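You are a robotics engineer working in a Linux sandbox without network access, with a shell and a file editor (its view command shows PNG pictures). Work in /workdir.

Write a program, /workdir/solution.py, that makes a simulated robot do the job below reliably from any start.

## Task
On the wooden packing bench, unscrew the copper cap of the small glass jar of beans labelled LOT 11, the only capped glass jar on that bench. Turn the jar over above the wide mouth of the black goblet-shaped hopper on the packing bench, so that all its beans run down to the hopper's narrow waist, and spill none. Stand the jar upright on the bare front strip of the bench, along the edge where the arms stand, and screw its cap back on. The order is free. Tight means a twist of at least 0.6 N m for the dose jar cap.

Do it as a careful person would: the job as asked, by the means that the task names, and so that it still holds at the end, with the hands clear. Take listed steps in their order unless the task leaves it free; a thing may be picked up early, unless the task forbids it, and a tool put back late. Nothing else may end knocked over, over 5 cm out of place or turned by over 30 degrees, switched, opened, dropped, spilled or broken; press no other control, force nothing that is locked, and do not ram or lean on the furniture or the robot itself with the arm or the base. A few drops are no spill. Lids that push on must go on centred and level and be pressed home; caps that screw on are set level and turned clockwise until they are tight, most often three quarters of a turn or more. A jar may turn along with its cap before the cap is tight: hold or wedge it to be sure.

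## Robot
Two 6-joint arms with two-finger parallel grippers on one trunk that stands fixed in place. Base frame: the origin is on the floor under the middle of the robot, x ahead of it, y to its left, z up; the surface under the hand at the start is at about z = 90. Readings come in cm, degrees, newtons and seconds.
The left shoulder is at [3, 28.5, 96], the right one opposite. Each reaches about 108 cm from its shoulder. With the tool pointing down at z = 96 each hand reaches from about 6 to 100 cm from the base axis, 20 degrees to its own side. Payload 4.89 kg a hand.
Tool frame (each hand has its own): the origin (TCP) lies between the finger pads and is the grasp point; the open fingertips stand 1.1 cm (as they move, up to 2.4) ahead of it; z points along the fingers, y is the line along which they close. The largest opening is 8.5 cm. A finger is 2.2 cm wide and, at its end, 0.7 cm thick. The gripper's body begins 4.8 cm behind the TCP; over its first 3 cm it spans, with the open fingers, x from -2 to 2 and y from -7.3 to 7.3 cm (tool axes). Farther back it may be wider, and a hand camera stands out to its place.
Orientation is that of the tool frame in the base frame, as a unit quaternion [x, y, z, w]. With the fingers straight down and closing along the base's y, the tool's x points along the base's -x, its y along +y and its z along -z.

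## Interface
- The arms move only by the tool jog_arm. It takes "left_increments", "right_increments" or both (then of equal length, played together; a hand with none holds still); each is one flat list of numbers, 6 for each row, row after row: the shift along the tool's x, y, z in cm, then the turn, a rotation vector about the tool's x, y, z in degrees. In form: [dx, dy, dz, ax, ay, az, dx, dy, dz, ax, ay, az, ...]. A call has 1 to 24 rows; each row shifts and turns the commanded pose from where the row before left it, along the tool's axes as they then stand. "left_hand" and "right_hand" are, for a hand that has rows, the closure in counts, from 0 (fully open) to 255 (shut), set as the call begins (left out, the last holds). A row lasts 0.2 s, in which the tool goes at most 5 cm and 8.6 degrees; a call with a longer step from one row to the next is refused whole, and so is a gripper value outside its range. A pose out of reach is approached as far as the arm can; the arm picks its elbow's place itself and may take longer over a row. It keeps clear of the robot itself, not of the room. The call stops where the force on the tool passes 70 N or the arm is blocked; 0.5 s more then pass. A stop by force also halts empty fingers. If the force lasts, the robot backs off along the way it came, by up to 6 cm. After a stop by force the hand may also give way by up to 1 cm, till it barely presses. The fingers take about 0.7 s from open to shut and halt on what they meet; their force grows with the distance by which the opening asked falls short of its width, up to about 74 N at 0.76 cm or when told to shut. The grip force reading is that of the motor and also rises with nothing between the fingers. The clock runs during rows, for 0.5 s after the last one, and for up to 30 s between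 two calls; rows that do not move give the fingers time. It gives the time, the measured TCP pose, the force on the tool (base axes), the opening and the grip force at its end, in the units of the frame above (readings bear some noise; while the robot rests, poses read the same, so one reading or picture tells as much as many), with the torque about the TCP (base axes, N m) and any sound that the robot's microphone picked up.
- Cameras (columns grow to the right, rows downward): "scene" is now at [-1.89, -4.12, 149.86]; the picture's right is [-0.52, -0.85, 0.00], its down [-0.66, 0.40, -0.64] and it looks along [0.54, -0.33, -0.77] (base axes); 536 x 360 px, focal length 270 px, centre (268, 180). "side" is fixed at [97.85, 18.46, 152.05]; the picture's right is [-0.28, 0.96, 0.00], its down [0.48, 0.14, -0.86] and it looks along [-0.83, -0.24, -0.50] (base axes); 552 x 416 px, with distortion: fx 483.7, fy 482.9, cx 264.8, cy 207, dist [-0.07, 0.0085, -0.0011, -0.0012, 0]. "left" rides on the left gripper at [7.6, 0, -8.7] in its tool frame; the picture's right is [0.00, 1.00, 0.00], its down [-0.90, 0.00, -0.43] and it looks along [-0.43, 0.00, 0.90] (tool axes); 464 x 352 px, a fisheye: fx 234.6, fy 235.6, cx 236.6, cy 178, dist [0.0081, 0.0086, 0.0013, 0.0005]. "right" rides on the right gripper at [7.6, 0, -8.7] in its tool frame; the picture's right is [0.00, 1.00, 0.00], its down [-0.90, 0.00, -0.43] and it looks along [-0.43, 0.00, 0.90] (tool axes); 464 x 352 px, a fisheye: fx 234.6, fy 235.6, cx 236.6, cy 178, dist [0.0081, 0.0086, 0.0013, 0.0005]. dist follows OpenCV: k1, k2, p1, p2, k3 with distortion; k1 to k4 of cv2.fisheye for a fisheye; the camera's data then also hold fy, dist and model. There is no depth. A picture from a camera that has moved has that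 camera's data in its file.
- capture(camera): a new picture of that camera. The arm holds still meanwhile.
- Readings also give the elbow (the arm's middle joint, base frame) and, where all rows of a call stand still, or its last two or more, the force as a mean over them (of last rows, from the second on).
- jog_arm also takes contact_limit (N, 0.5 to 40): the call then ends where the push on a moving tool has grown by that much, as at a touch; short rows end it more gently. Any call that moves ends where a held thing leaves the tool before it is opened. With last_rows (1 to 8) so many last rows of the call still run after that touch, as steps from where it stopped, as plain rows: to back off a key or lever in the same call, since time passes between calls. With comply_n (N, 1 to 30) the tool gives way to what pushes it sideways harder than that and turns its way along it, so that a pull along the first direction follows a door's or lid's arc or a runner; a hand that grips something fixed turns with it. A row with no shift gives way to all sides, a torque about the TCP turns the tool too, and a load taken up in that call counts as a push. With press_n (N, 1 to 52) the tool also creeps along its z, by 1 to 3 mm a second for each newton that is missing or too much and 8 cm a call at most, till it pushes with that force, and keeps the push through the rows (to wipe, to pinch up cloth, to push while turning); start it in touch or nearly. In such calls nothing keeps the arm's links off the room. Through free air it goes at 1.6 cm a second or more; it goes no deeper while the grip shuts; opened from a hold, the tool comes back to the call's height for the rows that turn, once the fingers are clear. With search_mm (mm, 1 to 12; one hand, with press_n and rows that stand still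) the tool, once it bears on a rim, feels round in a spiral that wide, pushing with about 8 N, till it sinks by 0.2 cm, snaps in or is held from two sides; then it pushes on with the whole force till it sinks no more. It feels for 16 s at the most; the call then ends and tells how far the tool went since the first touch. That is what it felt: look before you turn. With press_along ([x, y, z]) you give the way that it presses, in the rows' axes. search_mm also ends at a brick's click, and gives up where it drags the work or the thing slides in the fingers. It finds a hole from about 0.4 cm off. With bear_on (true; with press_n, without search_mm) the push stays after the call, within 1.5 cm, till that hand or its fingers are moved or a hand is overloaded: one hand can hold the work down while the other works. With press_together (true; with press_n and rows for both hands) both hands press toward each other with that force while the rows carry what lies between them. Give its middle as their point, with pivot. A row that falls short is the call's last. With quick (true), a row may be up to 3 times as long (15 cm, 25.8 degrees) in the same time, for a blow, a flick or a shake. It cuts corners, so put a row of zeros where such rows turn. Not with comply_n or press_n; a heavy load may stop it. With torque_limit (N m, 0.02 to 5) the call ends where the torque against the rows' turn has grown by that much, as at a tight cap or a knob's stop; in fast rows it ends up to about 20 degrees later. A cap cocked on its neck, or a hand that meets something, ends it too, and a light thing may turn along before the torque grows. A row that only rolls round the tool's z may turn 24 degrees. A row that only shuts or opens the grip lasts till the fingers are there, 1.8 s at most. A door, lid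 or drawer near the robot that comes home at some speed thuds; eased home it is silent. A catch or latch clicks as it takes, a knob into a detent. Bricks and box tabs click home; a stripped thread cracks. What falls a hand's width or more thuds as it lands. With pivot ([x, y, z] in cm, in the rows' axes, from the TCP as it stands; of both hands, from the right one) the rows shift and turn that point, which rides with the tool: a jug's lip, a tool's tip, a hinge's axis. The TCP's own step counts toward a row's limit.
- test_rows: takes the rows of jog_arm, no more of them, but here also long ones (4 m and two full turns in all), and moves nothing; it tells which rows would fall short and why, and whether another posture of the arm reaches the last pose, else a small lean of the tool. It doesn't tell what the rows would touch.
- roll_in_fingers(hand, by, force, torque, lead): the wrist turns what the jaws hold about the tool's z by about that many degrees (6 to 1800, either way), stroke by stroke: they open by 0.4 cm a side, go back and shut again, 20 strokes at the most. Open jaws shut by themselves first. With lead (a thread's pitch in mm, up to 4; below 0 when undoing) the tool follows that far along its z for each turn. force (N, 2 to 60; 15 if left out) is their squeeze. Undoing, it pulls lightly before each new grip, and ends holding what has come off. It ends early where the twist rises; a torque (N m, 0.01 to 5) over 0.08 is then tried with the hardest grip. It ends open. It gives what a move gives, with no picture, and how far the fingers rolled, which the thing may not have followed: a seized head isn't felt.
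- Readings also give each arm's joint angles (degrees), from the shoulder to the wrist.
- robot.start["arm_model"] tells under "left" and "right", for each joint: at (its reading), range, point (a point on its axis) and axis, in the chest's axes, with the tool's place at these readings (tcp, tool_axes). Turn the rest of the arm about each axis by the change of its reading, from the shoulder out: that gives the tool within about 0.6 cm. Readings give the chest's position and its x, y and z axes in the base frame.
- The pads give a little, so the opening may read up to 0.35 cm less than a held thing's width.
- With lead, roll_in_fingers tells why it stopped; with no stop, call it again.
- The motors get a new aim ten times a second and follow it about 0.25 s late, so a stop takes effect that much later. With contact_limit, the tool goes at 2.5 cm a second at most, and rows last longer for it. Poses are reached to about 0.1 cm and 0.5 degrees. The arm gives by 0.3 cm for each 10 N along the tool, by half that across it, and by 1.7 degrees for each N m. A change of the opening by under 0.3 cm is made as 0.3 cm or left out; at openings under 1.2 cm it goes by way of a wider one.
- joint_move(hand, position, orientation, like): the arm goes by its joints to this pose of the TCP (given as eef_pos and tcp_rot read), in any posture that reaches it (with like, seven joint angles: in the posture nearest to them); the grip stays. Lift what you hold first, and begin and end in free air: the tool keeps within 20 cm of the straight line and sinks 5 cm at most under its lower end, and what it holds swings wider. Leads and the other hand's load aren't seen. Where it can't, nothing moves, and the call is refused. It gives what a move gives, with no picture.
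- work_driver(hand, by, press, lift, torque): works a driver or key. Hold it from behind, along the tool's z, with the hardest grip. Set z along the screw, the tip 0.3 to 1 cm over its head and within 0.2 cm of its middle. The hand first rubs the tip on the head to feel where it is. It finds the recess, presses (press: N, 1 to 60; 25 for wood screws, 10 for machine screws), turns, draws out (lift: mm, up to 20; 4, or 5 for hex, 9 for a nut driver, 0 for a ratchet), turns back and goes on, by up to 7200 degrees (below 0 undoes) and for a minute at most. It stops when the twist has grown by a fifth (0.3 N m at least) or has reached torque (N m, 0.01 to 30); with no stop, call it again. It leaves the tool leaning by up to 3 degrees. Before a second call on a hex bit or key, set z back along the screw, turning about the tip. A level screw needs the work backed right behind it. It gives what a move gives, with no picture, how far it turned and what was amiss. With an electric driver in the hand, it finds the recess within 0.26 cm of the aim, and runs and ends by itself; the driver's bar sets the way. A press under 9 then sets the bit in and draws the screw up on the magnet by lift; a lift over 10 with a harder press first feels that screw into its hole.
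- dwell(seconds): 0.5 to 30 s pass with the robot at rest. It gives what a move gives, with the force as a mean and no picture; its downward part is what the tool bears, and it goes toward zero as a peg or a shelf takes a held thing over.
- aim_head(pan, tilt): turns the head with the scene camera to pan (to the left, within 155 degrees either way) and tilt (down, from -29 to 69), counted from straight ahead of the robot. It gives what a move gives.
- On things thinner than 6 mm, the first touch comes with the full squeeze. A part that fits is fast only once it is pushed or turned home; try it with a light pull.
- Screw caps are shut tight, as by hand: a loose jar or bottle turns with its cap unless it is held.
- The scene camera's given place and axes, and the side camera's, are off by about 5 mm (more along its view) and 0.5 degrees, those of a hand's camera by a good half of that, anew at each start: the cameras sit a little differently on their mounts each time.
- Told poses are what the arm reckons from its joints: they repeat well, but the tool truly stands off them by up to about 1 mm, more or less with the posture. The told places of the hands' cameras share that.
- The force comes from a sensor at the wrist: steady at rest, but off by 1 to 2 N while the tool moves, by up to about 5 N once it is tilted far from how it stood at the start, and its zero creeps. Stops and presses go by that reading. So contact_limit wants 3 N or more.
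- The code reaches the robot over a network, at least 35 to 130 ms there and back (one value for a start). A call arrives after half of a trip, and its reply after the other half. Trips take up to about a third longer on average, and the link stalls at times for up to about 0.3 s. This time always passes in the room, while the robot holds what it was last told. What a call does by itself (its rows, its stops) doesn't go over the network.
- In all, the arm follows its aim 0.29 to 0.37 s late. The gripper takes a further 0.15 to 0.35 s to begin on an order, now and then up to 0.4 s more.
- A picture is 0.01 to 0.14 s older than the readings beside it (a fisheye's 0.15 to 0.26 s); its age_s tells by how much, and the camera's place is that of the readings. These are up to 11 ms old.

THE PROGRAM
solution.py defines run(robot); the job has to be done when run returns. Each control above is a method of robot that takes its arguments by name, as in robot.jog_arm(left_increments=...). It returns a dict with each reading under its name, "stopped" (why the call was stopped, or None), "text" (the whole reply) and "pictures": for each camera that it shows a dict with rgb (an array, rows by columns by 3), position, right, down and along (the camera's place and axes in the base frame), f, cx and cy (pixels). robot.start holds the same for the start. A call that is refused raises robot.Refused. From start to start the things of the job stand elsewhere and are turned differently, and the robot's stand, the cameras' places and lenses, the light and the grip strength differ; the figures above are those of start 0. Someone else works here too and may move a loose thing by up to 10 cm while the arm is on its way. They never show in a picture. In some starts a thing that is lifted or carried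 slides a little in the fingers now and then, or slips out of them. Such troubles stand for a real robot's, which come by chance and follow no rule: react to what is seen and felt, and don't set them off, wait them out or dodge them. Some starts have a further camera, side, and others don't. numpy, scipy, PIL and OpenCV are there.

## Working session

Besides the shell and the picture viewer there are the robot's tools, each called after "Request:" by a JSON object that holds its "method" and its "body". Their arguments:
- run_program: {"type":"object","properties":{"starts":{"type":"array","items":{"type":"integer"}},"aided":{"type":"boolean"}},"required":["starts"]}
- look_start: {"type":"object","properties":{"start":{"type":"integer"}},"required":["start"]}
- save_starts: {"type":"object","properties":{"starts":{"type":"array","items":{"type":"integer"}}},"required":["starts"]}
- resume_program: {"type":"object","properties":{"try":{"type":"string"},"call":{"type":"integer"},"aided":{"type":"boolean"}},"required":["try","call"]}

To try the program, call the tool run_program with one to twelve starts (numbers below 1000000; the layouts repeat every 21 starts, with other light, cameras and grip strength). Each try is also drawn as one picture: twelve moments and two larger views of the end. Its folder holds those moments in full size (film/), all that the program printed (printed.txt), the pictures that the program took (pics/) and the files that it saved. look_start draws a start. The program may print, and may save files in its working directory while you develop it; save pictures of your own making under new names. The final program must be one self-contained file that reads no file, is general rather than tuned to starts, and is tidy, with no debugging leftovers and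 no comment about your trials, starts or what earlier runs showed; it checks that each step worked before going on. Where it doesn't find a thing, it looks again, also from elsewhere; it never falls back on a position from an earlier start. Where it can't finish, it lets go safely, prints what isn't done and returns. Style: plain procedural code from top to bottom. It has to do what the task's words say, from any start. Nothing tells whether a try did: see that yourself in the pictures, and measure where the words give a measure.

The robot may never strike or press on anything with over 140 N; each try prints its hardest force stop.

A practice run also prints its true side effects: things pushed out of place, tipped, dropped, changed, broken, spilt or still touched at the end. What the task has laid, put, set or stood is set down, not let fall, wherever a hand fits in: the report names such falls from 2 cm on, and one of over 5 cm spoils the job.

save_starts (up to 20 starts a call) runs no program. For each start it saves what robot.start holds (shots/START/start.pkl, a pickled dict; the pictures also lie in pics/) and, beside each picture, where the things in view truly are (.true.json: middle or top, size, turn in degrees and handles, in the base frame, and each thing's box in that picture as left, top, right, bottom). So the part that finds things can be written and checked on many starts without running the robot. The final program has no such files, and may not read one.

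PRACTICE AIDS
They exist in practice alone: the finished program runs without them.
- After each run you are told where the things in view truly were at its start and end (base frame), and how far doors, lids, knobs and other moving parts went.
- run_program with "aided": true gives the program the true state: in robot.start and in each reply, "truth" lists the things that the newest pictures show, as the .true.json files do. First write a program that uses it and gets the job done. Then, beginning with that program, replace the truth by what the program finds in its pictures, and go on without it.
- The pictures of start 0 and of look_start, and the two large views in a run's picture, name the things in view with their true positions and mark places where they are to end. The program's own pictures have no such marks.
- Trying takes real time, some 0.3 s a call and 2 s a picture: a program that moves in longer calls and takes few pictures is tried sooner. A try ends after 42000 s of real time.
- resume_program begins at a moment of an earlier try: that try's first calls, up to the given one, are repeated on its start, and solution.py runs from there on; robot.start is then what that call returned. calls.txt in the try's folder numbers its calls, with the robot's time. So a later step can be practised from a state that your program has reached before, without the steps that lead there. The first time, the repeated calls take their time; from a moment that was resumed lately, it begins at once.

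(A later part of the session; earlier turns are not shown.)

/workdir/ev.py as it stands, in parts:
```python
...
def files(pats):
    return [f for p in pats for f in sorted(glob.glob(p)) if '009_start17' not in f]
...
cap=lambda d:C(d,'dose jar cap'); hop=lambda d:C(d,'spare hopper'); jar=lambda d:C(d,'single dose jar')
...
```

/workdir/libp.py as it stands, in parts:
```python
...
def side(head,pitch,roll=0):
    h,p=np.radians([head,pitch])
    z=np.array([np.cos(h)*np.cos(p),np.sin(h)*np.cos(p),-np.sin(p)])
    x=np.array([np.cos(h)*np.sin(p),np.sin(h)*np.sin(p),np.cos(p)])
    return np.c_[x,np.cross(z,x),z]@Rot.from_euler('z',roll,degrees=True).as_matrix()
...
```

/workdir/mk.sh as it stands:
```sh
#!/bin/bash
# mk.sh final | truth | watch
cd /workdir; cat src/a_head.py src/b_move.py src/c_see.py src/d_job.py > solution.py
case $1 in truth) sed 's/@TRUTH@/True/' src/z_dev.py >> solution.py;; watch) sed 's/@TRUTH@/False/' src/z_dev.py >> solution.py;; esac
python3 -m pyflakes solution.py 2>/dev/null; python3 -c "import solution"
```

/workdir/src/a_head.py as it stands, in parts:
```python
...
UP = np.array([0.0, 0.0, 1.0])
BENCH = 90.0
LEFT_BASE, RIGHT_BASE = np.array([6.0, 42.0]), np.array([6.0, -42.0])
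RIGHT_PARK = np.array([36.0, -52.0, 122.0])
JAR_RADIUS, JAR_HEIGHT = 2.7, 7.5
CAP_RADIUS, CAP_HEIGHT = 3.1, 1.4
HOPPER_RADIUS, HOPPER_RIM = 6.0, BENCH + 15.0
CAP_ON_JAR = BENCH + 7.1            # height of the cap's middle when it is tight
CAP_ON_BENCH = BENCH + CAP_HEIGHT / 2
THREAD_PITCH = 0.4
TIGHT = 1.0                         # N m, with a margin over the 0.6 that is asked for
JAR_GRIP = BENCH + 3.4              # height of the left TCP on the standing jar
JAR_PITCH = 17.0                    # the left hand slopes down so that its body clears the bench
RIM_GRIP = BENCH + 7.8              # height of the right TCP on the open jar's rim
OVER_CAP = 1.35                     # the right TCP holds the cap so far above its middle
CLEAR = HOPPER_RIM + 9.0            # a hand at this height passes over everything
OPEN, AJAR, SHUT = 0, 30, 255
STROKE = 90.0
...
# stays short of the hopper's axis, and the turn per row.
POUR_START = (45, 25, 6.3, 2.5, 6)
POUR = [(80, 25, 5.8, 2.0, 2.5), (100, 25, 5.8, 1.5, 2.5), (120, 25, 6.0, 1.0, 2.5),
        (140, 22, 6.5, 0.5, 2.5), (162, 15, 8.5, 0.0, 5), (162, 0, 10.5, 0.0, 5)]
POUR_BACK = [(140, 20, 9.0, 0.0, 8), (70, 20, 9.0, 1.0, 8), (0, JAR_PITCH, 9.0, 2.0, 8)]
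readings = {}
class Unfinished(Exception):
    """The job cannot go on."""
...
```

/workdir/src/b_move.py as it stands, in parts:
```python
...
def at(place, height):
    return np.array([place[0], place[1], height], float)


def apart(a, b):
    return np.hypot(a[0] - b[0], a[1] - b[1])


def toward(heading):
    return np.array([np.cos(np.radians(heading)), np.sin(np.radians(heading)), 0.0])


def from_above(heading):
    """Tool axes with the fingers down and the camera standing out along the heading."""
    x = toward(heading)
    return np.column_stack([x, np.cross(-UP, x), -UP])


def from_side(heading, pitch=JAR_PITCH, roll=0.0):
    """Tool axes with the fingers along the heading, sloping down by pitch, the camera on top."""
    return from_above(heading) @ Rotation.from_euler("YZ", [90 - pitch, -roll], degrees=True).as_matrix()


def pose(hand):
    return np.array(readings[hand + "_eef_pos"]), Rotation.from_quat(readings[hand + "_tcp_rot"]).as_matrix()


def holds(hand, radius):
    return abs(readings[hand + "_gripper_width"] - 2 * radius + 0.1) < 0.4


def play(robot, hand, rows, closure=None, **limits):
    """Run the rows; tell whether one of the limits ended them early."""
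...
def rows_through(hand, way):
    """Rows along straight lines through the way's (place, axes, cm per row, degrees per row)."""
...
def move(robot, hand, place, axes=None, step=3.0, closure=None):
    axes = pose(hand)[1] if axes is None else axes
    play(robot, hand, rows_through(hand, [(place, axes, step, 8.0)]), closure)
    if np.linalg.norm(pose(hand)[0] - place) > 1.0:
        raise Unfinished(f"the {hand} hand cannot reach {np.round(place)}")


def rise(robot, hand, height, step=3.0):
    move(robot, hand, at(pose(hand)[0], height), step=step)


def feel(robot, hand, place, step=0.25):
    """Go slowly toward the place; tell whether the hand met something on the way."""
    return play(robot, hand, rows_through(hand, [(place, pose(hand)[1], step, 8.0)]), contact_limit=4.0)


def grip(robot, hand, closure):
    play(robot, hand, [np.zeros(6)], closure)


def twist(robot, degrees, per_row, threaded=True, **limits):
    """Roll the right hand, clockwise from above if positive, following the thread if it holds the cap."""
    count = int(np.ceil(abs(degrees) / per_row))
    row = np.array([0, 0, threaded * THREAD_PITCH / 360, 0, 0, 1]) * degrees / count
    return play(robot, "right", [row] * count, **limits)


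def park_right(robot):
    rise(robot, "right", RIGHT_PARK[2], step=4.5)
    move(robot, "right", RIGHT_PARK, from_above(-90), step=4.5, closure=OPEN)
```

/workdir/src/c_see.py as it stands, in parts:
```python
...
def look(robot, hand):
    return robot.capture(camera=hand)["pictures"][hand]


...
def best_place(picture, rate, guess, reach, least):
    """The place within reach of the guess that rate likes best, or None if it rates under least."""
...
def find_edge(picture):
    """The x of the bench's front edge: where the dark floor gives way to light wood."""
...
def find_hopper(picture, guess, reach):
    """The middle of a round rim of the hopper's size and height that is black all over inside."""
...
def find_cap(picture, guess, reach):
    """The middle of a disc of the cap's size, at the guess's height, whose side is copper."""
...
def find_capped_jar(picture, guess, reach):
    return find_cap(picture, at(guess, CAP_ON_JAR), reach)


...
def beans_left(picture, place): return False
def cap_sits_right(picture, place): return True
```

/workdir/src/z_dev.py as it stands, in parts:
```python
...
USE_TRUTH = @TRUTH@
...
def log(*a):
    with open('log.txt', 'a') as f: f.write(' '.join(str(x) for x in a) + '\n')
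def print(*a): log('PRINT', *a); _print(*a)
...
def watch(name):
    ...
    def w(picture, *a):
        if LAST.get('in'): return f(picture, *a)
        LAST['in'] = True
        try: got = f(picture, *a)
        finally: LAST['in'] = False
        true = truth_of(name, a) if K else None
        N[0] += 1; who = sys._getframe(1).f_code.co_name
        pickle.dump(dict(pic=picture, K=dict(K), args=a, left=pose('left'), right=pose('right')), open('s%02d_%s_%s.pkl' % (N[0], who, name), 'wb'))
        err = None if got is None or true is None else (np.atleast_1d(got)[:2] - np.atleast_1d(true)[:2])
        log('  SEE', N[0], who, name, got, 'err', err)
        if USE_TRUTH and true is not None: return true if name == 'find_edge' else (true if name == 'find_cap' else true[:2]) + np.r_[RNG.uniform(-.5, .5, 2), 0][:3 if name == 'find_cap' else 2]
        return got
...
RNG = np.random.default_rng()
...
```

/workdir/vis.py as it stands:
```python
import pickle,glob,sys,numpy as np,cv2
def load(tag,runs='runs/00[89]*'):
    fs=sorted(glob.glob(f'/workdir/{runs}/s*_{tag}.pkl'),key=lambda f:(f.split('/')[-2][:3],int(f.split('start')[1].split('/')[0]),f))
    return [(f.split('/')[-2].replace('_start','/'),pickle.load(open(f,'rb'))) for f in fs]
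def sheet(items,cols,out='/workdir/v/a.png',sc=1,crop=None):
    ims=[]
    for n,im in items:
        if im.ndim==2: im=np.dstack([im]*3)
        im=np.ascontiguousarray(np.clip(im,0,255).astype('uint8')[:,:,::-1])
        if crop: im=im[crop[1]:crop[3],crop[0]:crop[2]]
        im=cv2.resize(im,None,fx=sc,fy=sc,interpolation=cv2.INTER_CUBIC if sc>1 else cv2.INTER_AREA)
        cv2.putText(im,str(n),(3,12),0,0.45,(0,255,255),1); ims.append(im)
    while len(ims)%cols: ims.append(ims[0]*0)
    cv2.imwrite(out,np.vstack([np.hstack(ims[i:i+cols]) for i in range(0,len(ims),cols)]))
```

```bash
cd /workdir; cat > t3.py <<'E'
from ev import *
for title,pats,call,true in (('hs',[O+'s*survey_right.pkl'],lambda d:s.find_hopper(d['pic'],hop(d),[2,2]),hop),('cs',[O+'s*survey_left.pkl'],lambda d:s.find_capped_jar(d['pic'],cap(d),[2,2]),cap),('cp',[O+'s*pre_left.pkl'],lambda d:s.find_capped_jar(d['pic'],cap(d),[2,2]),cap),('h45',[O+'s*roll45_left.pkl'],lambda d:s.find_hopper(d['pic'],hop(d),[2,2]),hop)):
    out=[]
    for f in files(pats):
        d=pickle.load(open(f,'rb')); call(d); g=s.best_place.last[1]; t=s.at(true(d),g[2]); p=d['pic']
        out.append(np.r_[np.array([p['right'],p['down']])@(g-t)])
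    out=np.array(out); print(title,out.mean(0)); print(out.T)
print({k:v for k,v in p.items() if k!='rgb'})
E
python3 t3.py
```

```text
hs [-0.36 -0.05]
[[-0.1  -0.53 -0.22 -0.49 -0.71 -1.1  -0.11 -0.2  -0.24 -0.64 -0.32 -0.21 -0.31 -0.09 -0.11 -0.42 -0.57 -0.57 -0.1  -0.21 -0.24]
 [-0.   -0.09  0.2   0.08 -0.1   0.24 -0.22 -0.39  0.    0.21  0.09 -0.    0.    0.08  0.32 -0.   -0.32 -0.19 -0.29 -0.6   0.  ]]
cs [-0.22 -0.24]
[[-0.44 -0.22 -0.47  0.32 -0.68 -0.8  -0.11  0.   -0.25 -0.57  0.45  0.11 -0.15 -0.22  0.12 -0.38 -0.26 -0.22 -0.46  0.   -0.33]
 [ 0.    0.1  -0.62 -0.2  -0.07 -0.72  0.13 -0.13 -0.32 -0.42  0.    0.21  0.1  -0.19 -0.03 -0.62 -0.24 -0.61 -0.74  0.07 -0.72]]
cp [-0.1  0.1]
[[-0.04 -0.11 -0.36  0.32 -0.62 -0.23  0.01 -0.07 -0.23 -0.3   0.16  0.12 -0.1   0.08 -0.14 -0.37  0.18  0.   -0.12  0.11 -0.34]
 [ 0.17  0.33 -0.27  0.05  0.19  0.04  0.41 -0.01  0.04  0.27  0.31  0.31  0.51  0.25 -0.08 -0.03 -0.02 -0.13 -0.26  0.05 -0.1 ]]
h45 [-0.04  0.2 ]
[[ 0.13  0.26 -0.37  0.15 -0.3  -0.05  0.24  0.01 -0.43 -0.35  0.01  0.51  0.08 -0.12 -0.2  -0.13  0.07  0.26  0.11 -0.23 -0.54]
 [ 0.19  0.45 -0.4   0.16  0.51  0.51  0.73 -0.15 -0.1   0.38  0.1   0.63  0.65  0.14 -0.2   0.32 -0.    0.02  0.16  0.14  0.02]]
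{'position': array([ 41.65,   2.64, 119.78]), 'right': array([-0.26, -0.72,  0.64]), 'down': array([-0.92, -0.02, -0.4 ]), 'along': array([ 0.31, -0.69, -0.66]), 'f': 234.6, 'cx': 236.6, 'cy': 178.0, 'fy': 235.6, 'dist': array([0.01, 0.01, 0.  , 0.  ]), 'model': 'fisheye', 'age_s': 0.223}
```

```bash
cd /workdir; cat > src/d_job.py <<'E'
# ---------------------------------------------------------------- finding the things

def locate_hopper(robot):
    """Look down with the right hand for the bench's front edge and the hopper, then park it."""
    for place in ([46, -20, 128], [54, -30, 132], [38, -34, 132], [54, -12, 132]):
        move(robot, "right", np.array(place, float), from_above(180), step=4.5, closure=OPEN)
        picture = look(robot, "right")
        edge = find_edge(picture)
        hopper = None if edge is None else find_hopper(picture, [edge + 18, -10], [16, 45])
        if hopper is not None:
            move(robot, "right", RIGHT_PARK, from_above(-90), step=4.5)
            return edge, hopper
    raise Unfinished("the hopper was not found")


def locate_jar(robot, edge):
    """Look down with the left hand for the copper cap."""
    for ahead, y, height in ((17, 10, 126), (25, 0, 124), (22, 24, 126), (12, -15, 130)):
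        move(robot, "left", np.array([edge + ahead, y, height]), from_above(180), step=4.5, closure=OPEN)
        jar = find_capped_jar(look(robot, "left"), [edge + 16, y], [13, 25])
        if jar is not None:
            return jar
    raise Unfinished("the jar was not found")


def choose_places(edge, hopper):
    """A spot for the jar and a rest for the cap, both on the front strip, with room to turn a hand."""
    y = max(8.0, hopper[1] + 19.5)
    return np.array([edge + 10.0, y]), np.array([edge + 21.5, y])


# ---------------------------------------------------------------- handling the jar

def side_heading(place):
    """The heading from which the left arm reaches a place with its wrist clear of its shoulder."""
    dx, dy = place[:2] - LEFT_BASE
    return np.degrees(np.arctan2(dy, dx)) + np.interp(np.hypot(dx, dy), [35, 50], [42, 20])


def free_heading(jar, hopper):
    """The side heading, turned as far as it takes for the hand to pass the hopper."""
    headings = side_heading(jar) - np.arange(0, 50, 5)
    room = [min(apart(hopper, at(jar, 0) - back * toward(h)) for back in range(5, 30, 2)) for h in headings]
    return headings[np.minimum(room, HOPPER_RADIUS + 8.5).argmax()]


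def turn_left_wrist_over(robot, jar):
    """Change to the posture in which the left hand can lie low over the bench and roll far."""
    heading = side_heading(jar)
    readings.update(robot.joint_move(
        hand="left", position=(at(jar, CLEAR + 6) - 10 * toward(heading)).tolist(),
        orientation=Rotation.from_matrix(from_side(heading, 35)).as_quat().tolist(),
        like=[20, 0, 0, 130, 20, -90, 0]))
    if readings["stopped"]:
        raise Unfinished(f"the left arm was stopped: {readings['stopped']}")


def take_jar(robot, jar, hopper, find):
    """Grip the standing jar from the side, looking for it from above and again from close by."""
    for back, aside, height in ((10, 0, 0), (12, 0, 2), (6, 6, 8), (4, -6, 8), (10, 0, 4)):
        heading = side_heading(jar)
        lookout = at(jar, HOPPER_RIM + 5 + height) - back * toward(heading) + aside * toward(heading + 90)
        grip(robot, "left", OPEN)
        rise(robot, "left", max(pose("left")[0][2], lookout[2]))
        move(robot, "left", lookout, from_side(heading, 35))
        seen = find(look(robot, "left"), jar, [13, 13])
        if seen is None:
            continue
        jar = seen
        axes = from_side(free_heading(jar, hopper))
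        move(robot, "left", at(jar, HOPPER_RIM + 3) - 8 * axes[:, 2], axes)
        move(robot, "left", at(jar, JAR_GRIP) - 8 * axes[:, 2])
        seen = find(look(robot, "left"), jar, [3, 3])
        if seen is None or apart(seen, jar) > 2:
            continue
        jar = seen
        move(robot, "left", at(jar, JAR_GRIP) - 7 * axes[:, 2], axes)
        move(robot, "left", at(jar, JAR_GRIP), axes, step=1.5)
        grip(robot, "left", SHUT)
        if holds("left", JAR_RADIUS):
            return
    raise Unfinished("the jar could not be found and gripped")


def stand_jar(robot, spot):
    """Carry the jar to the spot at the height it has and lower it till it stands."""
    move(robot, "left", at(spot, pose("left")[0][2]), from_side(side_heading(spot)), step=2.5)
    if pose("left")[0][2] > JAR_GRIP + 3.5:
        move(robot, "left", at(spot, JAR_GRIP + 3.5))
    landed = feel(robot, "left", at(spot, JAR_GRIP - 1))
    if not holds("left", JAR_RADIUS):
        raise Slipped
    if not landed:
        raise Unfinished("the jar did not meet the bench")


def bring_jar(robot, jar, hopper, spot, find):
    """Take the jar and stand it on the spot; if it slips from the fingers, take it again."""
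    for _ in range(3):
        take_jar(robot, jar, hopper, find)
        try:
            rise(robot, "left", JAR_GRIP + 1.5, step=1.0)
            stand_jar(robot, spot)
            return
        except Slipped:
            jar = pose("left")[0]
    raise Unfinished("the jar keeps slipping from the fingers")


def pour_way(hopper, stages):
    """Poses of the left hand that keep the jar's mouth over the hopper while it rolls to the left."""
    heading = side_heading(hopper)
    jar_axis = from_side(heading).T @ UP
    way = []
    for roll, pitch, height, short, turn in stages:
        axes = from_side(heading, pitch, roll)
        mouth = at(hopper, 0) - short * toward(heading + 90)
        place = mouth - (BENCH + JAR_HEIGHT - JAR_GRIP) * axes @ jar_axis
        way.append((at(place, HOPPER_RIM + height), axes, 2.5, turn))
    return rows_through("left", way)


def pour(robot, hopper):
    """Bring the jar over the hopper and, if the hand's camera sees it there, turn the jar over and back."""
    rise(robot, "left", HOPPER_RIM + POUR_READY[0][2], step=2.0)
    play(robot, "left", pour_way(hopper, POUR_READY))
    seen = find_hopper(look(robot, "left"), hopper, [4, 4])
    if not holds("left", JAR_RADIUS):
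        raise Slipped
    if seen is not None and apart(seen, hopper) < 2.5:
        hopper = (hopper + seen) / 2
        play(robot, "left", pour_way(hopper, POUR_READY[-1:] + POUR))
        readings.update(robot.dwell(seconds=1.0))
        play(robot, "left", pour_way(hopper, POUR_BACK))
    else:
        play(robot, "left", pour_way(hopper, POUR_BACK[-1:]))


def empty_jar(robot, spot):
    """Pour till the jar, back on its spot, shows no beans; tell whether it came to that."""
    for _ in range(4):
        hopper = locate_hopper(robot)[1]
        try:
            pour(robot, hopper)
            stand_jar(robot, spot)
        except Slipped:
            bring_jar(robot, pose("left")[0], hopper, spot, find_open_jar)
        if not beans_left(look(robot, "left"), spot):
            return True
    return False


# ---------------------------------------------------------------- handling the cap

def top_heading(place):
    """A heading of the right hand's camera that leaves the wrist half a stroke to either side."""
    dx, dy = place[:2] - RIGHT_BASE
    return np.degrees(np.arctan2(dy, dx)) - 66.0


def work_heading(spot):
    """The middle of the right hand's strokes on the jar, with its camera away from the left hand."""
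    return min(side_heading(spot), top_heading(spot))


def centre(robot, place, height, heading, radius):
    """Shut the right hand twice, crosswise, on a round thing, which slides it under the hand's axis.

    Tell whether it was there. The hand stays shut, its camera half a stroke right of the heading.
    """
    move(robot, "right", at(place, height + 3), from_above(heading + STROKE / 2), closure=OPEN)
    if feel(robot, "right", at(place, height), step=0.5):
        return False
    grip(robot, "right", SHUT)
    if not holds("right", radius):
        return False
    grip(robot, "right", OPEN)
    twist(robot, STROKE, 23, threaded=False)
    grip(robot, "right", SHUT)
    return holds("right", radius)


def clamp_jar(robot, spot, height, radius):
    """Centre the standing jar under the right hand, then clamp it there with the left."""
    move(robot, "right", at(spot, CLEAR), from_above(work_heading(spot)), step=4.5, closure=OPEN)
    grip(robot, "left", AJAR)
    move(robot, "left", at(spot, JAR_GRIP))
    centred = centre(robot, spot, height, work_heading(spot), radius)
    grip(robot, "right", AJAR)
    grip(robot, "left", SHUT)
    if not (centred and holds("left", JAR_RADIUS)):
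        raise Unfinished("the jar could not be clamped on the bench")


def unscrew(robot):
    """Turn the cap back stroke by stroke till it lifts off freely."""
    for stroke in range(8):
        grip(robot, "right", SHUT)
        twist(robot, -STROKE, 11 if stroke else 7)
        if not holds("right", CAP_RADIUS):
            raise Unfinished("the cap is not in the fingers")
        place = pose("right")[0]
        if stroke >= 3:
            if not feel(robot, "right", place + 1.8 * UP, step=0.3):
                return
            move(robot, "right", place)
        grip(robot, "right", AJAR)
        twist(robot, STROKE, 23, threaded=False)
    raise Unfinished("the cap does not come off")


def lay_cap(robot, rest):
    move(robot, "right", at(rest, pose("right")[0][2]), from_above(top_heading(rest) + 20), step=2.5)
    move(robot, "right", at(rest, CAP_ON_BENCH + OVER_CAP + 1))
    if not feel(robot, "right", at(rest, CAP_ON_BENCH + OVER_CAP - 1)):
        raise Unfinished("the cap did not meet the bench")
    grip(robot, "right", AJAR)


def pick_cap(robot, rest):
    move(robot, "right", at(rest, CLEAR - 8), from_above(top_heading(rest) + 20), closure=OPEN)
    cap = find_cap(look(robot, "right"), at(rest, CAP_ON_BENCH), [13, 13])
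    if not centre(robot, cap, CAP_ON_BENCH + OVER_CAP, top_heading(cap), CAP_RADIUS):
        raise Unfinished("the cap could not be gripped")


def seat_cap(robot, spot):
    loose = CAP_ON_JAR + THREAD_PITCH + OVER_CAP
    rise(robot, "right", loose + 1.8, step=2.0)
    move(robot, "right", at(spot, loose + 1.8), from_above(work_heading(spot) + STROKE / 2), step=2.5)
    if not feel(robot, "right", at(spot, loose - 2), step=0.2):
        raise Unfinished("the cap did not meet the jar")
    grip(robot, "right", AJAR)
    move(robot, "right", at(spot, loose))
    grip(robot, "right", SHUT)
    feel(robot, "right", at(spot, loose - 0.5), step=0.2)


def screw_tight(robot):
    """Turn the cap till the twist holds at TIGHT; return how far it went, or None if it never does."""
    turned = 0.0
    for _ in range(7):
        start = pose("right")[1]
        if twist(robot, STROKE, 6, torque_limit=0.3):
            while True:
                stroke = Rotation.from_matrix(start.T @ pose("right")[1]).as_rotvec(degrees=True)[2]
                if readings["right_torque"][2] >= TIGHT:
                    return turned + stroke
                if stroke > STROKE:
                    break
                twist(robot, 4, 2)
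        turned += STROKE
        grip(robot, "right", AJAR)
        move(robot, "right", pose("right")[0], start)
        grip(robot, "right", SHUT)
    return None


def run(robot):
    readings.update(robot.start)
    edge, hopper = locate_hopper(robot)
    jar = locate_jar(robot, edge)
    spot, rest = choose_places(edge, hopper)
    turn_left_wrist_over(robot, jar)
    bring_jar(robot, jar, hopper, spot, find_capped_jar)
    clamp_jar(robot, spot, CAP_ON_JAR + OVER_CAP, CAP_RADIUS)
    unscrew(robot)
    lay_cap(robot, rest)
    move(robot, "right", at(rest, CLEAR - 8))
    find_cap(look(robot, "right"), at(rest, CAP_ON_BENCH), [13, 13])
    park_right(robot)
    beans_left(look(robot, "left"), spot)
    if HOOK: bring_jar(robot, spot + RNG.uniform(-2, 2, 2), hopper, spot, find_open_jar)
    empty_jar(robot, spot)
    if HOOK: bring_jar(robot, spot + RNG.uniform(-2, 2, 2), hopper, spot, find_open_jar)
    clamp_jar(robot, spot, RIM_GRIP, JAR_RADIUS)
    rise(robot, "right", CLEAR - 8)
    pick_cap(robot, rest)
    seat_cap(robot, spot)
    log("turned", screw_tight(robot))
    grip(robot, "right", AJAR)
    park_right(robot)
    grip(robot, "left", OPEN)
    move(robot, "left", pose("left")[0] - 7 * pose("left")[1][:, 2])
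    cap_sits_right(look(robot, "left"), spot)
    rise(robot, "left", CLEAR)
HOOK = True
E
python3 - <<'E'
p='src/a_head.py'; s=open(p).read()
s=s.replace("POUR_START = (45, 25, 6.3, 2.5, 6)","POUR_READY = [(0, JAR_PITCH, 7.5, 2.5, 6), (30, 22, 7.2, 2.5, 6), (45, 25, 7.0, 2.5, 6)]")
open(p,'w').write(s)
p='src/z_dev.py'; s=open(p).read()
s=s.replace("if USE_TRUTH and true is not None:","if (USE_TRUTH or name == 'find_open_jar' and HOOK) and true is not None:")
s=s.replace("log('  SEE', N[0], who, name, got, 'err', err)","log('  SEE', N[0], who, name, got, 'err', err, 'score %.2f' % getattr(best_place, 'last', [0])[0])")
open(p,'w').write(s)
E
./mk.sh watch
```

```text
(no output)
```

Request:
{"method": "run_program", "body": {"starts": [42,43,44,45,46,47,48,49,50,51], "aided": true}}

```text
start 42: the program ran to its end; ended at 264 s after 143 calls; force stops 0; side effects: none; picture: runs/017_start42/film.png
truly, at the start (base frame, cm): single dose jar middle [48.0, 10.0, 93.7], turned 90.0 degrees; spare hopper middle [46.5, -5.5, 97.5], turned 139.0 degrees; bench edge top [42.5, 5.0, 90.0], turned -90.0 degrees; dose jar cap middle [48.0, 10.0, 97.1], turned 90.0 degrees; probe thermometer middle [59.9, 34.3, 90.9], turned -100.0 degrees; dosing cup middle [66.0, 15.0, 93.3], turned -90.0 degrees; cup of grounds middle [72.0, 38.0, 93.3], turned -90.0 degrees; roasted bean jar middle [76.0, 25.0, 95.0], turned -90.0 degrees
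truly, at the end (base frame, cm): single dose jar middle [40.2, 14.0, 93.7], turned 96.0 degrees; spare hopper middle [46.5, -5.5, 97.5], turned 139.0 degrees; bench edge top [42.5, 5.0, 90.0], turned -90.0 degrees; dose jar cap middle [40.2, 14.0, 97.1], turned -102.0 degrees; dosing cup middle [66.0, 15.0, 93.3], turned -90.0 degrees; passed stamp middle [60.0, -32.5, 93.5], turned -90.0 degrees; probe thermometer middle [59.9, 34.3, 90.9], turned -100.0 degrees

start 43: the program ran to its end; ended at 41 s after 26 calls; force stops 0; side effects: dose jar is still touched; dose jar/cap is still touched; picture: runs/017_start43/film.png
truly, at the start (base frame, cm): single dose jar middle [43.0, 10.0, 93.7], turned 90.0 degrees; spare hopper middle [43.0, -13.2, 97.5], turned -99.0 degrees; bench edge top [37.5, 5.0, 90.0], turned -90.0 degrees; dose jar cap middle [43.0, 10.0, 97.1], turned 90.0 degrees; decaf stamp middle [55.0, -25.0, 93.5], turned -90.0 degrees; index card middle [58.0, -9.0, 90.1], turned -87.0 degrees
truly, at the end (base frame, cm): single dose jar middle [34.4, 8.3, 93.8], turned 69.0 degrees; spare hopper middle [43.0, -13.2, 97.5], turned -99.0 degrees; bench edge top [37.5, 5.0, 90.0], turned -90.0 degrees; dose jar cap middle [34.4, 8.3, 97.1], turned 69.0 degrees; dosing cup middle [61.0, 15.0, 93.3], turned -90.0 degrees; index card middle [58.0, -9.0, 90.1], turned -87.0 degrees; caddy tin middle [69.0, 3.0, 96.0], turned -90.0 degrees; probe thermometer middle [54.9, 34.3, 90.9], turned -100.0 degrees; index card middle [69.0, -9.0, 90.1], turned -84.0 degrees; decaf stamp middle [55.0, -25.0, 93.5], turned -90.0 degrees; roasted bean jar middle [71.0, 25.0, 95.0], turned -90.0 degrees; cup of grounds middle [67.0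, 38.0, 93.3], turned -90.0 degrees; wood stirrer box middle [40.1, -10.2, 53.0], turned -85.0 degrees; coffee pillow bag middle [45.3, 18.4, 51.1]
EXC Unfinished('the jar could not be clamped on the bench')

start 44: the program ran to its end; ended at 243 s after 146 calls; force stops 0; side effects: none; picture: runs/017_start44/film.png
truly, at the start (base frame, cm): single dose jar middle [48.0, 10.0, 93.7], turned 90.0 degrees; spare hopper middle [40.9, -19.3, 97.5], turned 30.0 degrees; bench edge top [42.5, 5.0, 90.0], turned -90.0 degrees; dose jar cap middle [48.0, 10.0, 97.1], turned 90.0 degrees
truly, at the end (base frame, cm): single dose jar middle [40.3, 8.0, 93.7], turned 85.0 degrees; spare hopper middle [40.9, -19.3, 97.5], turned 30.0 degrees; bench edge top [42.5, 5.0, 90.0], turned -90.0 degrees; dose jar cap middle [40.3, 8.0, 97.1], turned -114.0 degrees; dosing cup middle [66.0, 15.0, 93.3], turned -90.0 degrees; index card middle [63.0, -9.0, 90.1], turned -87.0 degrees; passed stamp middle [60.0, -32.5, 93.5], turned -90.0 degrees; caddy tin middle [74.0, 3.0, 96.0], turned -90.0 degrees

start 45: the program ran to its end; ended at 261 s after 144 calls; force stops 0; side effects: none; picture: runs/017_start45/film.png
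truly, at the start (base frame, cm): single dose jar middle [48.0, 10.0, 93.7], turned 90.0 degrees; spare hopper middle [47.4, -29.0, 97.5], turned -94.0 degrees; bench edge top [42.5, 5.0, 90.0], turned -90.0 degrees; dose jar cap middle [48.0, 10.0, 97.1], turned 90.0 degrees; decaf stamp middle [60.0, -25.0, 93.5], turned -90.0 degrees; index card middle [63.0, -9.0, 90.1], turned -87.0 degrees
truly, at the end (base frame, cm): single dose jar middle [39.9, 8.0, 93.7], turned 84.0 degrees; spare hopper middle [47.4, -29.0, 97.5], turned -94.0 degrees; bench edge top [42.5, 5.0, 90.0], turned -90.0 degrees; dose jar cap middle [39.9, 8.0, 97.1], turned -113.0 degrees; dosing cup middle [66.0, 15.0, 93.3], turned -90.0 degrees; index card middle [63.0, -9.0, 90.1], turned -87.0 degrees; passed stamp middle [60.0, -32.5, 93.5], turned -90.0 degrees; caddy tin middle [74.0, 3.0, 96.0], turned -90.0 degrees

start 46: the program ran to its end; ended at 247 s after 146 calls; force stops 0; side effects: none; picture: runs/017_start46/film.png
truly, at the start (base frame, cm): single dose jar middle [43.0, 10.0, 93.7], turned 90.0 degrees; spare hopper middle [43.8, -3.5, 97.5], turned 163.0 degrees; bench edge top [37.5, 5.0, 90.0], turned -90.0 degrees; dose jar cap middle [43.0, 10.0, 97.1], turned 90.0 degrees; index card middle [58.0, -9.0, 90.1], turned -87.0 degrees; decaf stamp middle [55.0, -25.0, 93.5], turned -90.0 degrees; caddy tin middle [69.0, 3.0, 96.0], turned -90.0 degrees; dosing cup middle [61.0, 15.0, 93.3], turned -90.0 degrees
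truly, at the end (base frame, cm): single dose jar middle [35.0, 16.3, 93.7], turned 103.0 degrees; spare hopper middle [43.8, -3.5, 97.5], turned 163.0 degrees; bench edge top [37.5, 5.0, 90.0], turned -90.0 degrees; dose jar cap middle [35.0, 16.3, 97.1], turned -97.0 degrees; dosing cup middle [61.0, 15.0, 93.3], turned -90.0 degrees; passed stamp middle [55.0, -32.5, 93.5], turned -90.0 degrees; sample pouch middle [62.0, -63.0, 90.6]; probe thermometer middle [54.9, 34.3, 90.9], turned -100.0 degrees; decaf stamp middle [55.0, -25.0, 93.5], turned -90.0 degrees

start 47: the program ran to its end; ended at 246 s after 146 calls; force stops 0; side effects: none; picture: runs/017_start47/film.png
truly, at the start (base frame, cm): single dose jar middle [48.0, 15.0, 93.7], turned 90.0 degrees; spare hopper middle [37.0, -0.7, 97.5], turned -116.0 degrees; bench edge top [42.5, 10.0, 90.0], turned -90.0 degrees; dose jar cap middle [48.0, 15.0, 97.1], turned 90.0 degrees; decaf stamp middle [60.0, -20.0, 93.5], turned -90.0 degrees; index card middle [63.0, -4.0, 90.1], turned -87.0 degrees; passed stamp middle [60.0, -27.5, 93.5], turned -90.0 degrees
truly, at the end (base frame, cm): single dose jar middle [40.0, 18.3, 93.7], turned 105.0 degrees; spare hopper middle [37.0, -0.7, 97.5], turned -116.0 degrees; bench edge top [42.5, 10.0, 90.0], turned -90.0 degrees; dose jar cap middle [40.0, 18.3, 97.1], turned -102.0 degrees; dosing cup middle [66.0, 20.0, 93.3], turned -90.0 degrees; index card middle [63.0, -4.0, 90.1], turned -87.0 degrees; probe thermometer middle [59.9, 39.3, 90.9], turned -100.0 degrees; sample pouch middle [67.0, -58.0, 90.6]

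start 48: the program ran to its end; ended at 270 s after 144 calls; force stops 0; side effects: none; picture: runs/017_start48/film.png
truly, at the start (base frame, cm): single dose jar middle [53.0, 10.0, 93.7], turned 90.0 degrees; spare hopper middle [52.8, -31.4, 97.5], turned -55.0 degrees; bench edge top [47.5, 5.0, 90.0], turned -90.0 degrees; dose jar cap middle [53.0, 10.0, 97.1], turned 90.0 degrees
truly, at the end (base frame, cm): single dose jar middle [45.3, 8.0, 93.7], turned 87.0 degrees; spare hopper middle [52.8, -31.4, 97.5], turned -56.0 degrees; bench edge top [47.5, 5.0, 90.0], turned -90.0 degrees; dose jar cap middle [45.3, 8.0, 97.1], turned -114.0 degrees; dosing cup middle [71.0, 15.0, 93.3], turned -90.0 degrees; index card middle [68.0, -9.0, 90.1], turned -87.0 degrees; caddy tin middle [79.0, 3.0, 96.0], turned -90.0 degrees

start 49: the program ran to its end; ended at 270 s after 143 calls; force stops 0; side effects: none; picture: runs/017_start49/film.png
truly, at the start (base frame, cm): single dose jar middle [53.0, 10.0, 93.7], turned 90.0 degrees; spare hopper middle [50.2, -24.9, 97.5], turned 101.0 degrees; bench edge top [47.5, 5.0, 90.0], turned -90.0 degrees; dose jar cap middle [53.0, 10.0, 97.1], turned 90.0 degrees
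truly, at the end (base frame, cm): single dose jar middle [44.9, 8.0, 93.7], turned 86.0 degrees; spare hopper middle [50.2, -24.9, 97.5], turned 101.0 degrees; bench edge top [47.5, 5.0, 90.0], turned -90.0 degrees; dose jar cap middle [44.9, 8.0, 97.1], turned -115.0 degrees; dosing cup middle [71.0, 15.0, 93.3], turned -90.0 degrees; index card middle [68.0, -9.0, 90.1], turned -87.0 degrees; caddy tin middle [79.0, 3.0, 96.0], turned -90.0 degrees

start 50: the program ran to its end; ended at 272 s after 143 calls; force stops 0; side effects: none; picture: runs/017_start50/film.png
truly, at the start (base frame, cm): single dose jar middle [48.0, 15.0, 93.7], turned 90.0 degrees; spare hopper middle [45.8, -1.3, 97.5], turned 75.0 degrees; bench edge top [42.5, 10.0, 90.0], turned -90.0 degrees; dose jar cap middle [48.0, 15.0, 97.1], turned 90.0 degrees; decaf stamp middle [60.0, -20.0, 93.5], turned -90.0 degrees
truly, at the end (base frame, cm): single dose jar middle [39.0, 17.8, 93.7], turned 104.0 degrees; spare hopper middle [45.8, -1.3, 97.5], turned 75.0 degrees; bench edge top [42.5, 10.0, 90.0], turned -90.0 degrees; dose jar cap middle [39.0, 17.8, 97.1], turned -101.0 degrees; dosing cup middle [66.0, 20.0, 93.3], turned -90.0 degrees; index card middle [63.0, -4.0, 90.1], turned -87.0 degrees; sample pouch middle [67.0, -58.0, 90.6]

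start 51: the program ran to its end; ended at 269 s after 143 calls; force stops 0; side effects: none; picture: runs/017_start51/film.png
truly, at the start (base frame, cm): single dose jar middle [48.0, 10.0, 93.7], turned 90.0 degrees; spare hopper middle [37.3, -8.9, 97.5], turned 137.0 degrees; bench edge top [42.5, 5.0, 90.0], turned -90.0 degrees; dose jar cap middle [48.0, 10.0, 97.1], turned 90.0 degrees
truly, at the end (base frame, cm): single dose jar middle [40.0, 10.5, 93.7], turned 90.0 degrees; spare hopper middle [37.3, -8.9, 97.5], turned 137.0 degrees; bench edge top [42.5, 5.0, 90.0], turned -90.0 degrees; dose jar cap middle [40.0, 10.5, 97.1], turned -108.0 degrees; dosing cup middle [66.0, 15.0, 93.3], turned -90.0 degrees; passed stamp middle [60.0, -32.5, 93.5], turned -90.0 degrees; index card middle [63.0, -9.0, 90.1], turned -87.0 degrees; probe thermometer middle [59.9, 34.3, 90.9], turned -100.0 degrees
```

```bash
cd /workdir; cut -c1-270 runs/017_start43/log.txt | sed 's/| hop[^S]*//; s/; the commanded.*//; s/stopped in //' | head -32; python3 slides.py runs/017; grep -h "SEE" runs/017*/log.txt | grep -v "open_jar\|beans\|sits" | awk '{print $3,$4}' | sort | uniq -c
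```

```text
1 t1.3 move<locate_hopper r [ 46.02 -19.99 128.01] F [0.3, -0.4, 0.4] Tz 0.0  | jar [43.0, 10.0, 93.7] y90.0 t0 w8.51 | cap [43.0, 10.0, 97.1] y90.0 t0 w8.51 
  SEE 1 locate_hopper find_edge 25.25 err [-0.75] score 1.00
  SEE 2 locate_hopper find_hopper [ 43.05 -13.54 105.  ] err [ 0.05 -0.34] score 0.62
3 t5.0 move<locate_hopper r [ 35.93 -51.99 122.09] F [0.3, -0.1, 1.0] Tz 0.0  | jar [43.0, 10.0, 93.7] y90.0 t0 w8.51 | cap [43.0, 10.0, 97.1] y90.0 t0 w8.51 
4 t6.2 move<locate_jar l [ 42.17   9.99 125.95] F [-0.2, -0.2, 0.7] Tz 0.0  | jar [43.0, 10.0, 93.7] y90.0 t0 w8.51 | cap [43.0, 10.0, 97.1] y90.0 t0 w8.51 
  SEE 3 locate_jar find_capped_jar [43.19  9.74 97.1 ] err [ 0.19 -0.26] score 0.83
6 t11.2 turn_left_wrist_over l [ 33.72  13.13 120.03] F [-0.6, -1.0, 0.8] Tz 0.07  | jar [43.0, 10.0, 93.7] y90.0 t0 w8.51 | cap [43.0, 10.0, 97.1] y90.0 t0 w8.51 
7 t12.1 grip<take_jar<bring_jar l [ 33.7   13.12 120.02] F [-0.4, -1.0, 0.6] Tz 0.06  | jar [43.0, 10.0, 93.7] y90.0 t0 w8.51 | cap [43.0, 10.0, 97.1] y90.0 t0 w8.51 
8 t13.0 move<rise<take_jar<bring_jar l [ 33.7   13.11 120.03] F [-0.2, -1.0, 0.3] Tz 0.05  | jar [43.0, 10.0, 93.7] y90.0 t0 w8.51 | cap [43.0, 10.0, 97.1] y90.0 t0 w8.51 
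9 t14.4 move<take_jar<bring_jar l [ 33.89  13.17 109.95] F [0.2, -0.5, 1.1] Tz 0.0  | jar [43.0, 10.0, 93.7] y90.0 t0 w8.51 | cap [43.0, 10.0, 97.1] y90.0 t0 w8.51 
  SEE 4 take_jar find_capped_jar [42.99 10.36 97.1 ] err [-0.01  0.36] score 0.68
11 t16.0 move<take_jar<bring_jar l [ 35.74  12.81 110.4 ] F [-0.7, -0.5, 0.0] Tz 0.0  | jar [43.0, 10.0, 93.7] y90.0 t0 w8.51 | cap [43.0, 10.0, 97.1] y90.0 t0 w8.51 
12 t17.7 move<take_jar<bring_jar l [35.65 12.75 95.71] F [0.0, -0.7, 0.8] Tz 0.02  | jar [43.0, 10.0, 93.7] y90.0 t0 w8.51 | cap [43.0, 10.0, 97.1] y90.0 t0 w8.51 
  SEE 5 take_jar find_capped_jar [43.03 10.1  97.1 ] err [0.03 0.1 ] score 0.70
14 t18.8 move<take_jar<bring_jar l [36.78 12.26 95.37] F [-0.8, -0.2, 0.5] Tz -0.02  | jar [43.0, 10.0, 93.7] y90.0 t0 rel [0.33 0.17 6.82] w8.51 | cap [43.0, 10.0, 97.1] y90.0 t0 w8.51 
15 t20.4 move<take_jar<bring_jar l [42.99 10.12 93.39] F [-0.2, -0.7, 0.5] Tz 0.03  | jar [43.0, 10.0, 93.7] y90.0 t0 rel [ 0.31  0.11 -0.04] w8.51 | cap [43.0, 10.0, 97.1] y90.0 t0 w8.51 
16 t22.7 grip<take_jar<bring_jar l [42.98 10.12 93.4 ] F [-0.1, -0.5, 0.3] Tz 0.02  | jar [43.0, 10.1, 93.8] y90.0 t0 rel [ 0.39  0.01 -0.09] w5.12 | cap [43.0, 10.1, 97.1] y90.0 t0 w8.51 
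17 t23.8 move<rise<bring_jar l [42.96 10.1  94.9 ] F [-0.1, -0.6, -0.7] Tz 0.01  | jar [43.1, 10.1, 95.3] y90.0 t0 rel [ 0.42 -0.04  0.01] w5.12 | cap [43.1, 10.1, 98.6] y90.0 t0 w8.51 
18 t25.9 move<stand_jar<bring_jar l [35.25  8.1  94.96] F [0.1, -1.0, 1.9] Tz 0.06  | jar [35.0, 8.2, 93.8] y86.0 t1 rel [-1.19  0.    0.08] w5.12 | cap [35.1, 8.1, 97.2] y86.0 t1 w8.51 
19 t27.0 feel<stand_jar<bring_jar l [35.25  8.1  94.96] F [0.3, -1.0, 0.6] Tz 0.03  | jar [35.1, 8.2, 93.8] y86.0 t1 rel [-1.16 -0.04  0.17] w5.12 | cap [35.1, 8.1, 97.2] y86.0 t1 w8.51 STOP row 2 (left hand): the force on the tool changed
20 t31.3 move<clamp_jar r [ 35.13   7.95 114.06] F [0.4, -0.3, -0.6] Tz 0.01  | jar [35.1, 8.1, 93.8] y86.0 t1 rel [-1.18  0.02  0.16] w5.12 | cap [35.2, 8.1, 97.2] y86.0 t1 w8.51 
21 t32.6 grip<clamp_jar l [35.29  8.05 94.97] F [-0.8, -0.4, 0.3] Tz 0.0  | jar [34.8, 9.4, 93.9] y83.0 t3 rel [-1.3  -1.07 -0.6 ] w7.49 | cap [34.8, 9.3, 97.2] y83.0 t3 w8.51 
22 t33.5 move<clamp_jar l [35.22  7.96 93.39] F [-0.8, -1.0, 0.6] Tz 0.11  | jar [34.9, 9.3, 93.7] y85.0 t0 rel [ 0.06 -1.12 -0.85] w7.49 | cap [34.9, 9.3, 97.1] y85.0 t0 w8.51 
23 t35.3 move<centre<clamp_jar r [ 35.19   7.98 101.43] F [0.5, -0.5, 0.4] Tz 0.0  | jar [34.9, 9.3, 93.7] y85.0 t0 rel [ 0.07 -1.12 -0.84] w7.49 | cap [34.9, 9.3, 97.1] y85.0 t0 rel [ 0.28 -1.31  4.33] w8.51 
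24 t37.4 feel<centre<clamp_jar r [35.23  8.07 98.8 ] F [0.3, -0.5, 1.4] Tz 0.02  | jar [34.9, 9.3, 93.7] y85.0 t0 rel [ 0.07 -1.12 -0.84] w7.49 | cap [34.9, 9.3, 97.1] y85.0 t0 rel [ 0.18 -1.25  1.71] w8.51 STOP row 6 (right hand): the for
25 t38.7 grip<clamp_jar r [35.22  8.08 99.09] F [-0.7, 0.8, 7.1] Tz 0.02  | jar [35.1, 9.0, 93.7] y85.0 t0 rel [ 0.17 -0.92 -0.55] w7.49 | cap [35.1, 9.0, 97.1] y85.0 t0 rel [ 0.26 -0.86  2.  ] w7.55 
26 t41.0 grip<clamp_jar l [35.2   7.99 93.42] F [-1.7, -0.4, 1.3] Tz 0.01  | jar [34.4, 8.3, 93.8] y69.0 t0 rel [ 0.11  0.01 -0.93] w5.31 | cap [34.4, 8.3, 97.1] y69.0 t0 rel [-0.7  -0.54  1.94] w7.55 
Traceback (most recent call last):
  File "solution.py", line 648, in run
    try: _run(Spy(robot))
         ~~~~^^^^^^^^^^^^
  File "solution.py", line 557, in run
runs/017_start43/log.txt
  18 t25.9 move<stand_jar<bring_jar:  jar [35.0, 8.2, 93.8] y86.0 t1 rel [-1.19  0.    0.08] w5.12  <- [ 0.42 -0.04  0.01]
  <run_path>.Unfinished: the jar could not be clamped on the bench
runs/017_start44/log.txt
  65 t107.4 move<rise<bring_jar:  jar [40.2, 8.2, 94.9] y85.0 t2 rel [ 0.04  0.06 -0.08] w5.11  <- [0.44 0.08 0.03]
  71 t118.9 move<rise<pour<empty_jar l [ 40.21   8.   104.53]STOP stopped in row 6 (left hand): the held thing left the tool; the commanded pose is now the measured one
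  82 t132.8 move<rise<bring_jar<empty_jar:  jar [41.3, 8.1, 93.8] y85.0 t0 rel [-1.07 -0.02  0.45] w5.11  <- [ 0.39  0.07 -0.22]
runs/017_start45/log.txt
  18 t25.3 move<stand_jar<bring_jar:  jar [40.5, 7.8, 94.9] y86.0 t5 rel [ 0.19 -0.01  0.62] w5.12  <- [ 0.64 -0.02  0.74]
  72 t124.6 pour<empty_jar:  jar [43.4, -32.6, 111.6] y91.0 t37 rel [-0.82 -0.07 -0.36] w5.08  <- [ 0.36 -0.01  0.29]
  79 t144.7 pour<empty_jar:  jar [44.9, -30.1, 113.1] y68.0 t8 rel [-1.02 -0.01 -0.52] w5.08  <- [-0.82  0.05 -0.35]
runs/017_start46/log.txt
  71 t120.1 move<rise<pour<empty_jar l [ 34.91  16.18 112.43]STOP stopped in row 10 (left hand): the held thing left the tool; the commanded pose is now the measured one
runs/017_start47/log.txt
  71 t121.1 move<rise<pour<empty_jar l [ 39.92  18.37 104.45]STOP stopped in row 6 (left hand): the held thing left the tool; the commanded pose is now the measured one
runs/017_start48/log.txt
  81 t155.2 move<stand_jar<empty_jar:  jar [44.6, 8.3, 96.6] y87.0 t3 rel [-0.52 -0.   -0.54] w5.08  <- [0.35 0.01 0.01]
     19 locate_hopper find_edge
     19 locate_hopper find_hopper
     10 locate_jar find_capped_jar
      9 pick_cap find_cap
      6 pour find_hopper
      9 run find_cap
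     20 take_jar find_capped_jar
```

```bash
cd /workdir; cat > lg.sh <<'E'
#!/bin/bash
# lg.sh run from to
awk -v a=$2 -v b=$3 '{ if ($1+0>0) n=$1+0; if (n>=a && n<=b) print }' /workdir/runs/$1/log.txt | sed 's/| hop[^S]*//; s/; the commanded.*//; s/stopped in //; s/the force on the tool changed by as much as was asked/touch/' | if [ "$4" = j ]; then sed 's/| cap [^S]*//'; elif [ "$4" = c ]; then sed 's/| jar [^|]*//'; else cat; fi | cut -c1-250
E
chmod +x lg.sh; ./lg.sh 017_start44 70 86 j; echo; ./lg.sh 017_start46 70 74 j; echo;  ./lg.sh 017_start47 70 73 j; python3 -c "
from vis import *
import glob
fs=sorted(glob.glob('runs/017_start4[46]/s*open_jar.pkl'))[2:6]+sorted(glob.glob('runs/017_start4[6]/s*open_jar.pkl'))[2:6]+sorted(glob.glob('runs/017_start5[0]/s*open_jar.pkl'))
sheet([(f[5:22],pickle.load(open(f,'rb'))['pic']['rgb']) for f in fs],4,sc=0.85)
"
```

```text
70 t117.2 move<locate_hopper<empty_jar r [ 35.94 -52.11 122.13] F [0.3, 0.4, 0.2] Tz 0.02  | jar [40.2, 8.0, 93.8] y86.0 t1 rel [ 0.01  0.02 -0.07] w5.11 
71 t118.9 move<rise<pour<empty_jar l [ 40.21   8.   104.53] F [1.1, 3.3, 5.1] Tz -0.44  | jar [40.8, 7.6, 93.7] y84.0 t0 w1.96 STOP row 6 (left hand): the held thing left the tool
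72 t120.8 grip<take_jar<bring_jar<empty_jar l [ 40.2    8.   104.56] F [1.1, 3.1, 5.1] Tz -0.42  | jar [40.8, 7.6, 93.7] y84.0 t0 w8.50 
73 t121.9 move<rise<take_jar<bring_jar<empty_jar l [ 40.17   8.01 110.  ] F [0.6, 3.2, 4.4] Tz -0.4  | jar [40.8, 7.6, 93.7] y84.0 t0 w8.50 
74 t123.4 move<take_jar<bring_jar<empty_jar l [ 30.97  11.87 110.02] F [0.7, 1.9, 4.0] Tz -0.2  | jar [40.8, 7.6, 93.7] y84.0 t0 w8.50 
  SEE 12 take_jar find_open_jar None err None score 0.71
76 t124.8 move<take_jar<bring_jar<empty_jar l [ 33.51  10.65 110.3 ] F [0.4, 3.7, 4.3] Tz -0.45  | jar [40.8, 7.6, 93.7] y84.0 t0 w8.50 
77 t126.5 move<take_jar<bring_jar<empty_jar l [33.56 10.6  95.71] F [0.8, 3.2, 4.7] Tz -0.39  | jar [40.8, 7.6, 93.7] y84.0 t0 w8.50 
  SEE 13 take_jar find_open_jar None err None score 0.71
79 t127.5 move<take_jar<bring_jar<empty_jar l [35.07 10.75 95.41] F [0.1, 3.9, 4.6] Tz -0.44  | jar [40.8, 7.6, 93.7] y84.0 t0 rel [0.25 0.64 6.72] w8.50 
80 t129.2 move<take_jar<bring_jar<empty_jar l [41.2   8.06 93.36] F [0.0, 3.4, 4.0] Tz -0.38  | jar [40.8, 7.6, 93.7] y84.0 t0 rel [ 0.27  0.58 -0.28] w8.50 
81 t131.7 grip<take_jar<bring_jar<empty_jar l [41.21  8.13 93.36] F [-0.4, 3.3, 4.3] Tz -0.36  | jar [41.1, 8.1, 93.8] y86.0 t0 rel [ 0.39  0.07 -0.22] w5.11 
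82 t132.8 move<rise<bring_jar<empty_jar l [41.19  8.12 94.95] F [-0.3, 3.7, 5.2] Tz -0.36  | jar [41.3, 8.1, 93.8] y85.0 t0 rel [-1.07 -0.02  0.45] w5.11 
83 t133.7 move<stand_jar<bring_jar<empty_jar l [40.33  7.98 94.99] F [1.0, 2.9, 5.6] Tz -0.31  | jar [40.5, 7.9, 93.8] y86.0 t0 rel [-1.08  0.01  0.52] w5.11 
84 t134.7 feel<stand_jar<bring_jar<empty_jar l [40.33  7.98 94.98] F [0.9, 2.6, 5.8] Tz -0.32  | jar [40.5, 7.9, 93.8] y86.0 t0 rel [-1.07  0.01  0.52] w5.11 STOP row 2 (left hand): touch
  SEE 14 empty_jar beans_left False err None score 0.71
86 t136.3 grip<take_jar<bring_jar l [40.33  7.98 94.99] F [0.4, 2.3, 4.5] Tz -0.27  | jar [40.5, 7.9, 93.7] y86.0 t0 rel [-1.18  0.01  0.55] w8.50 

70 t117.6 move<locate_hopper<empty_jar r [ 35.77 -51.99 121.94] F [0.4, 0.4, -0.3] Tz 0.01  | jar [35.2, 16.2, 93.8] y104.0 t1 rel [0.4  0.   0.08] w5.13 
71 t120.1 move<rise<pour<empty_jar l [ 34.91  16.18 112.43] F [-2.9, -1.0, -2.2] Tz 0.25  | jar [36.7, 16.2, 93.7] y104.0 t0 w3.89 STOP row 10 (left hand): the held thing left the tool
72 t122.2 grip<take_jar<bring_jar<empty_jar l [ 34.92  16.19 112.43] F [-3.0, -1.1, -2.5] Tz 0.27  | jar [36.7, 16.2, 93.7] y104.0 t0 w8.53 
73 t123.2 move<rise<take_jar<bring_jar<empty_jar l [ 34.91  16.19 112.43] F [-3.0, -0.8, -2.5] Tz 0.23  | jar [36.7, 16.2, 93.7] y104.0 t0 w8.53 
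74 t124.7 move<take_jar<bring_jar<empty_jar l [ 24.94  17.18 110.11] F [-1.8, -1.0, -0.9] Tz 0.21  | jar [36.7, 16.2, 93.7] y104.0 t0 w8.53 
  SEE 12 take_jar find_open_jar None err None score 0.75

70 t119.3 move<locate_hopper<empty_jar r [ 36.06 -52.08 122.02] F [0.9, 0.3, -0.6] Tz -0.02  | jar [40.1, 18.4, 93.8] y106.0 t0 rel [ 0.39 -0.   -0.  ] w5.12 
71 t121.1 move<rise<pour<empty_jar l [ 39.92  18.37 104.45] F [-1.5, 3.7, 0.6] Tz -0.61  | jar [40.8, 18.3, 93.7] y106.0 t0 w0.00 STOP row 6 (left hand): the held thing left the tool
72 t123.0 grip<take_jar<bring_jar<empty_jar l [ 39.92  18.36 104.46] F [-1.6, 3.8, 0.6] Tz -0.6  | jar [40.8, 18.3, 93.7] y106.0 t0 w8.51 
73 t124.1 move<rise<take_jar<bring_jar<empty_jar l [ 39.89  18.37 109.96] F [-1.1, 3.5, 1.2] Tz -0.55  | jar [40.8, 18.3, 93.7] y106.0 t0 w8.51 
```

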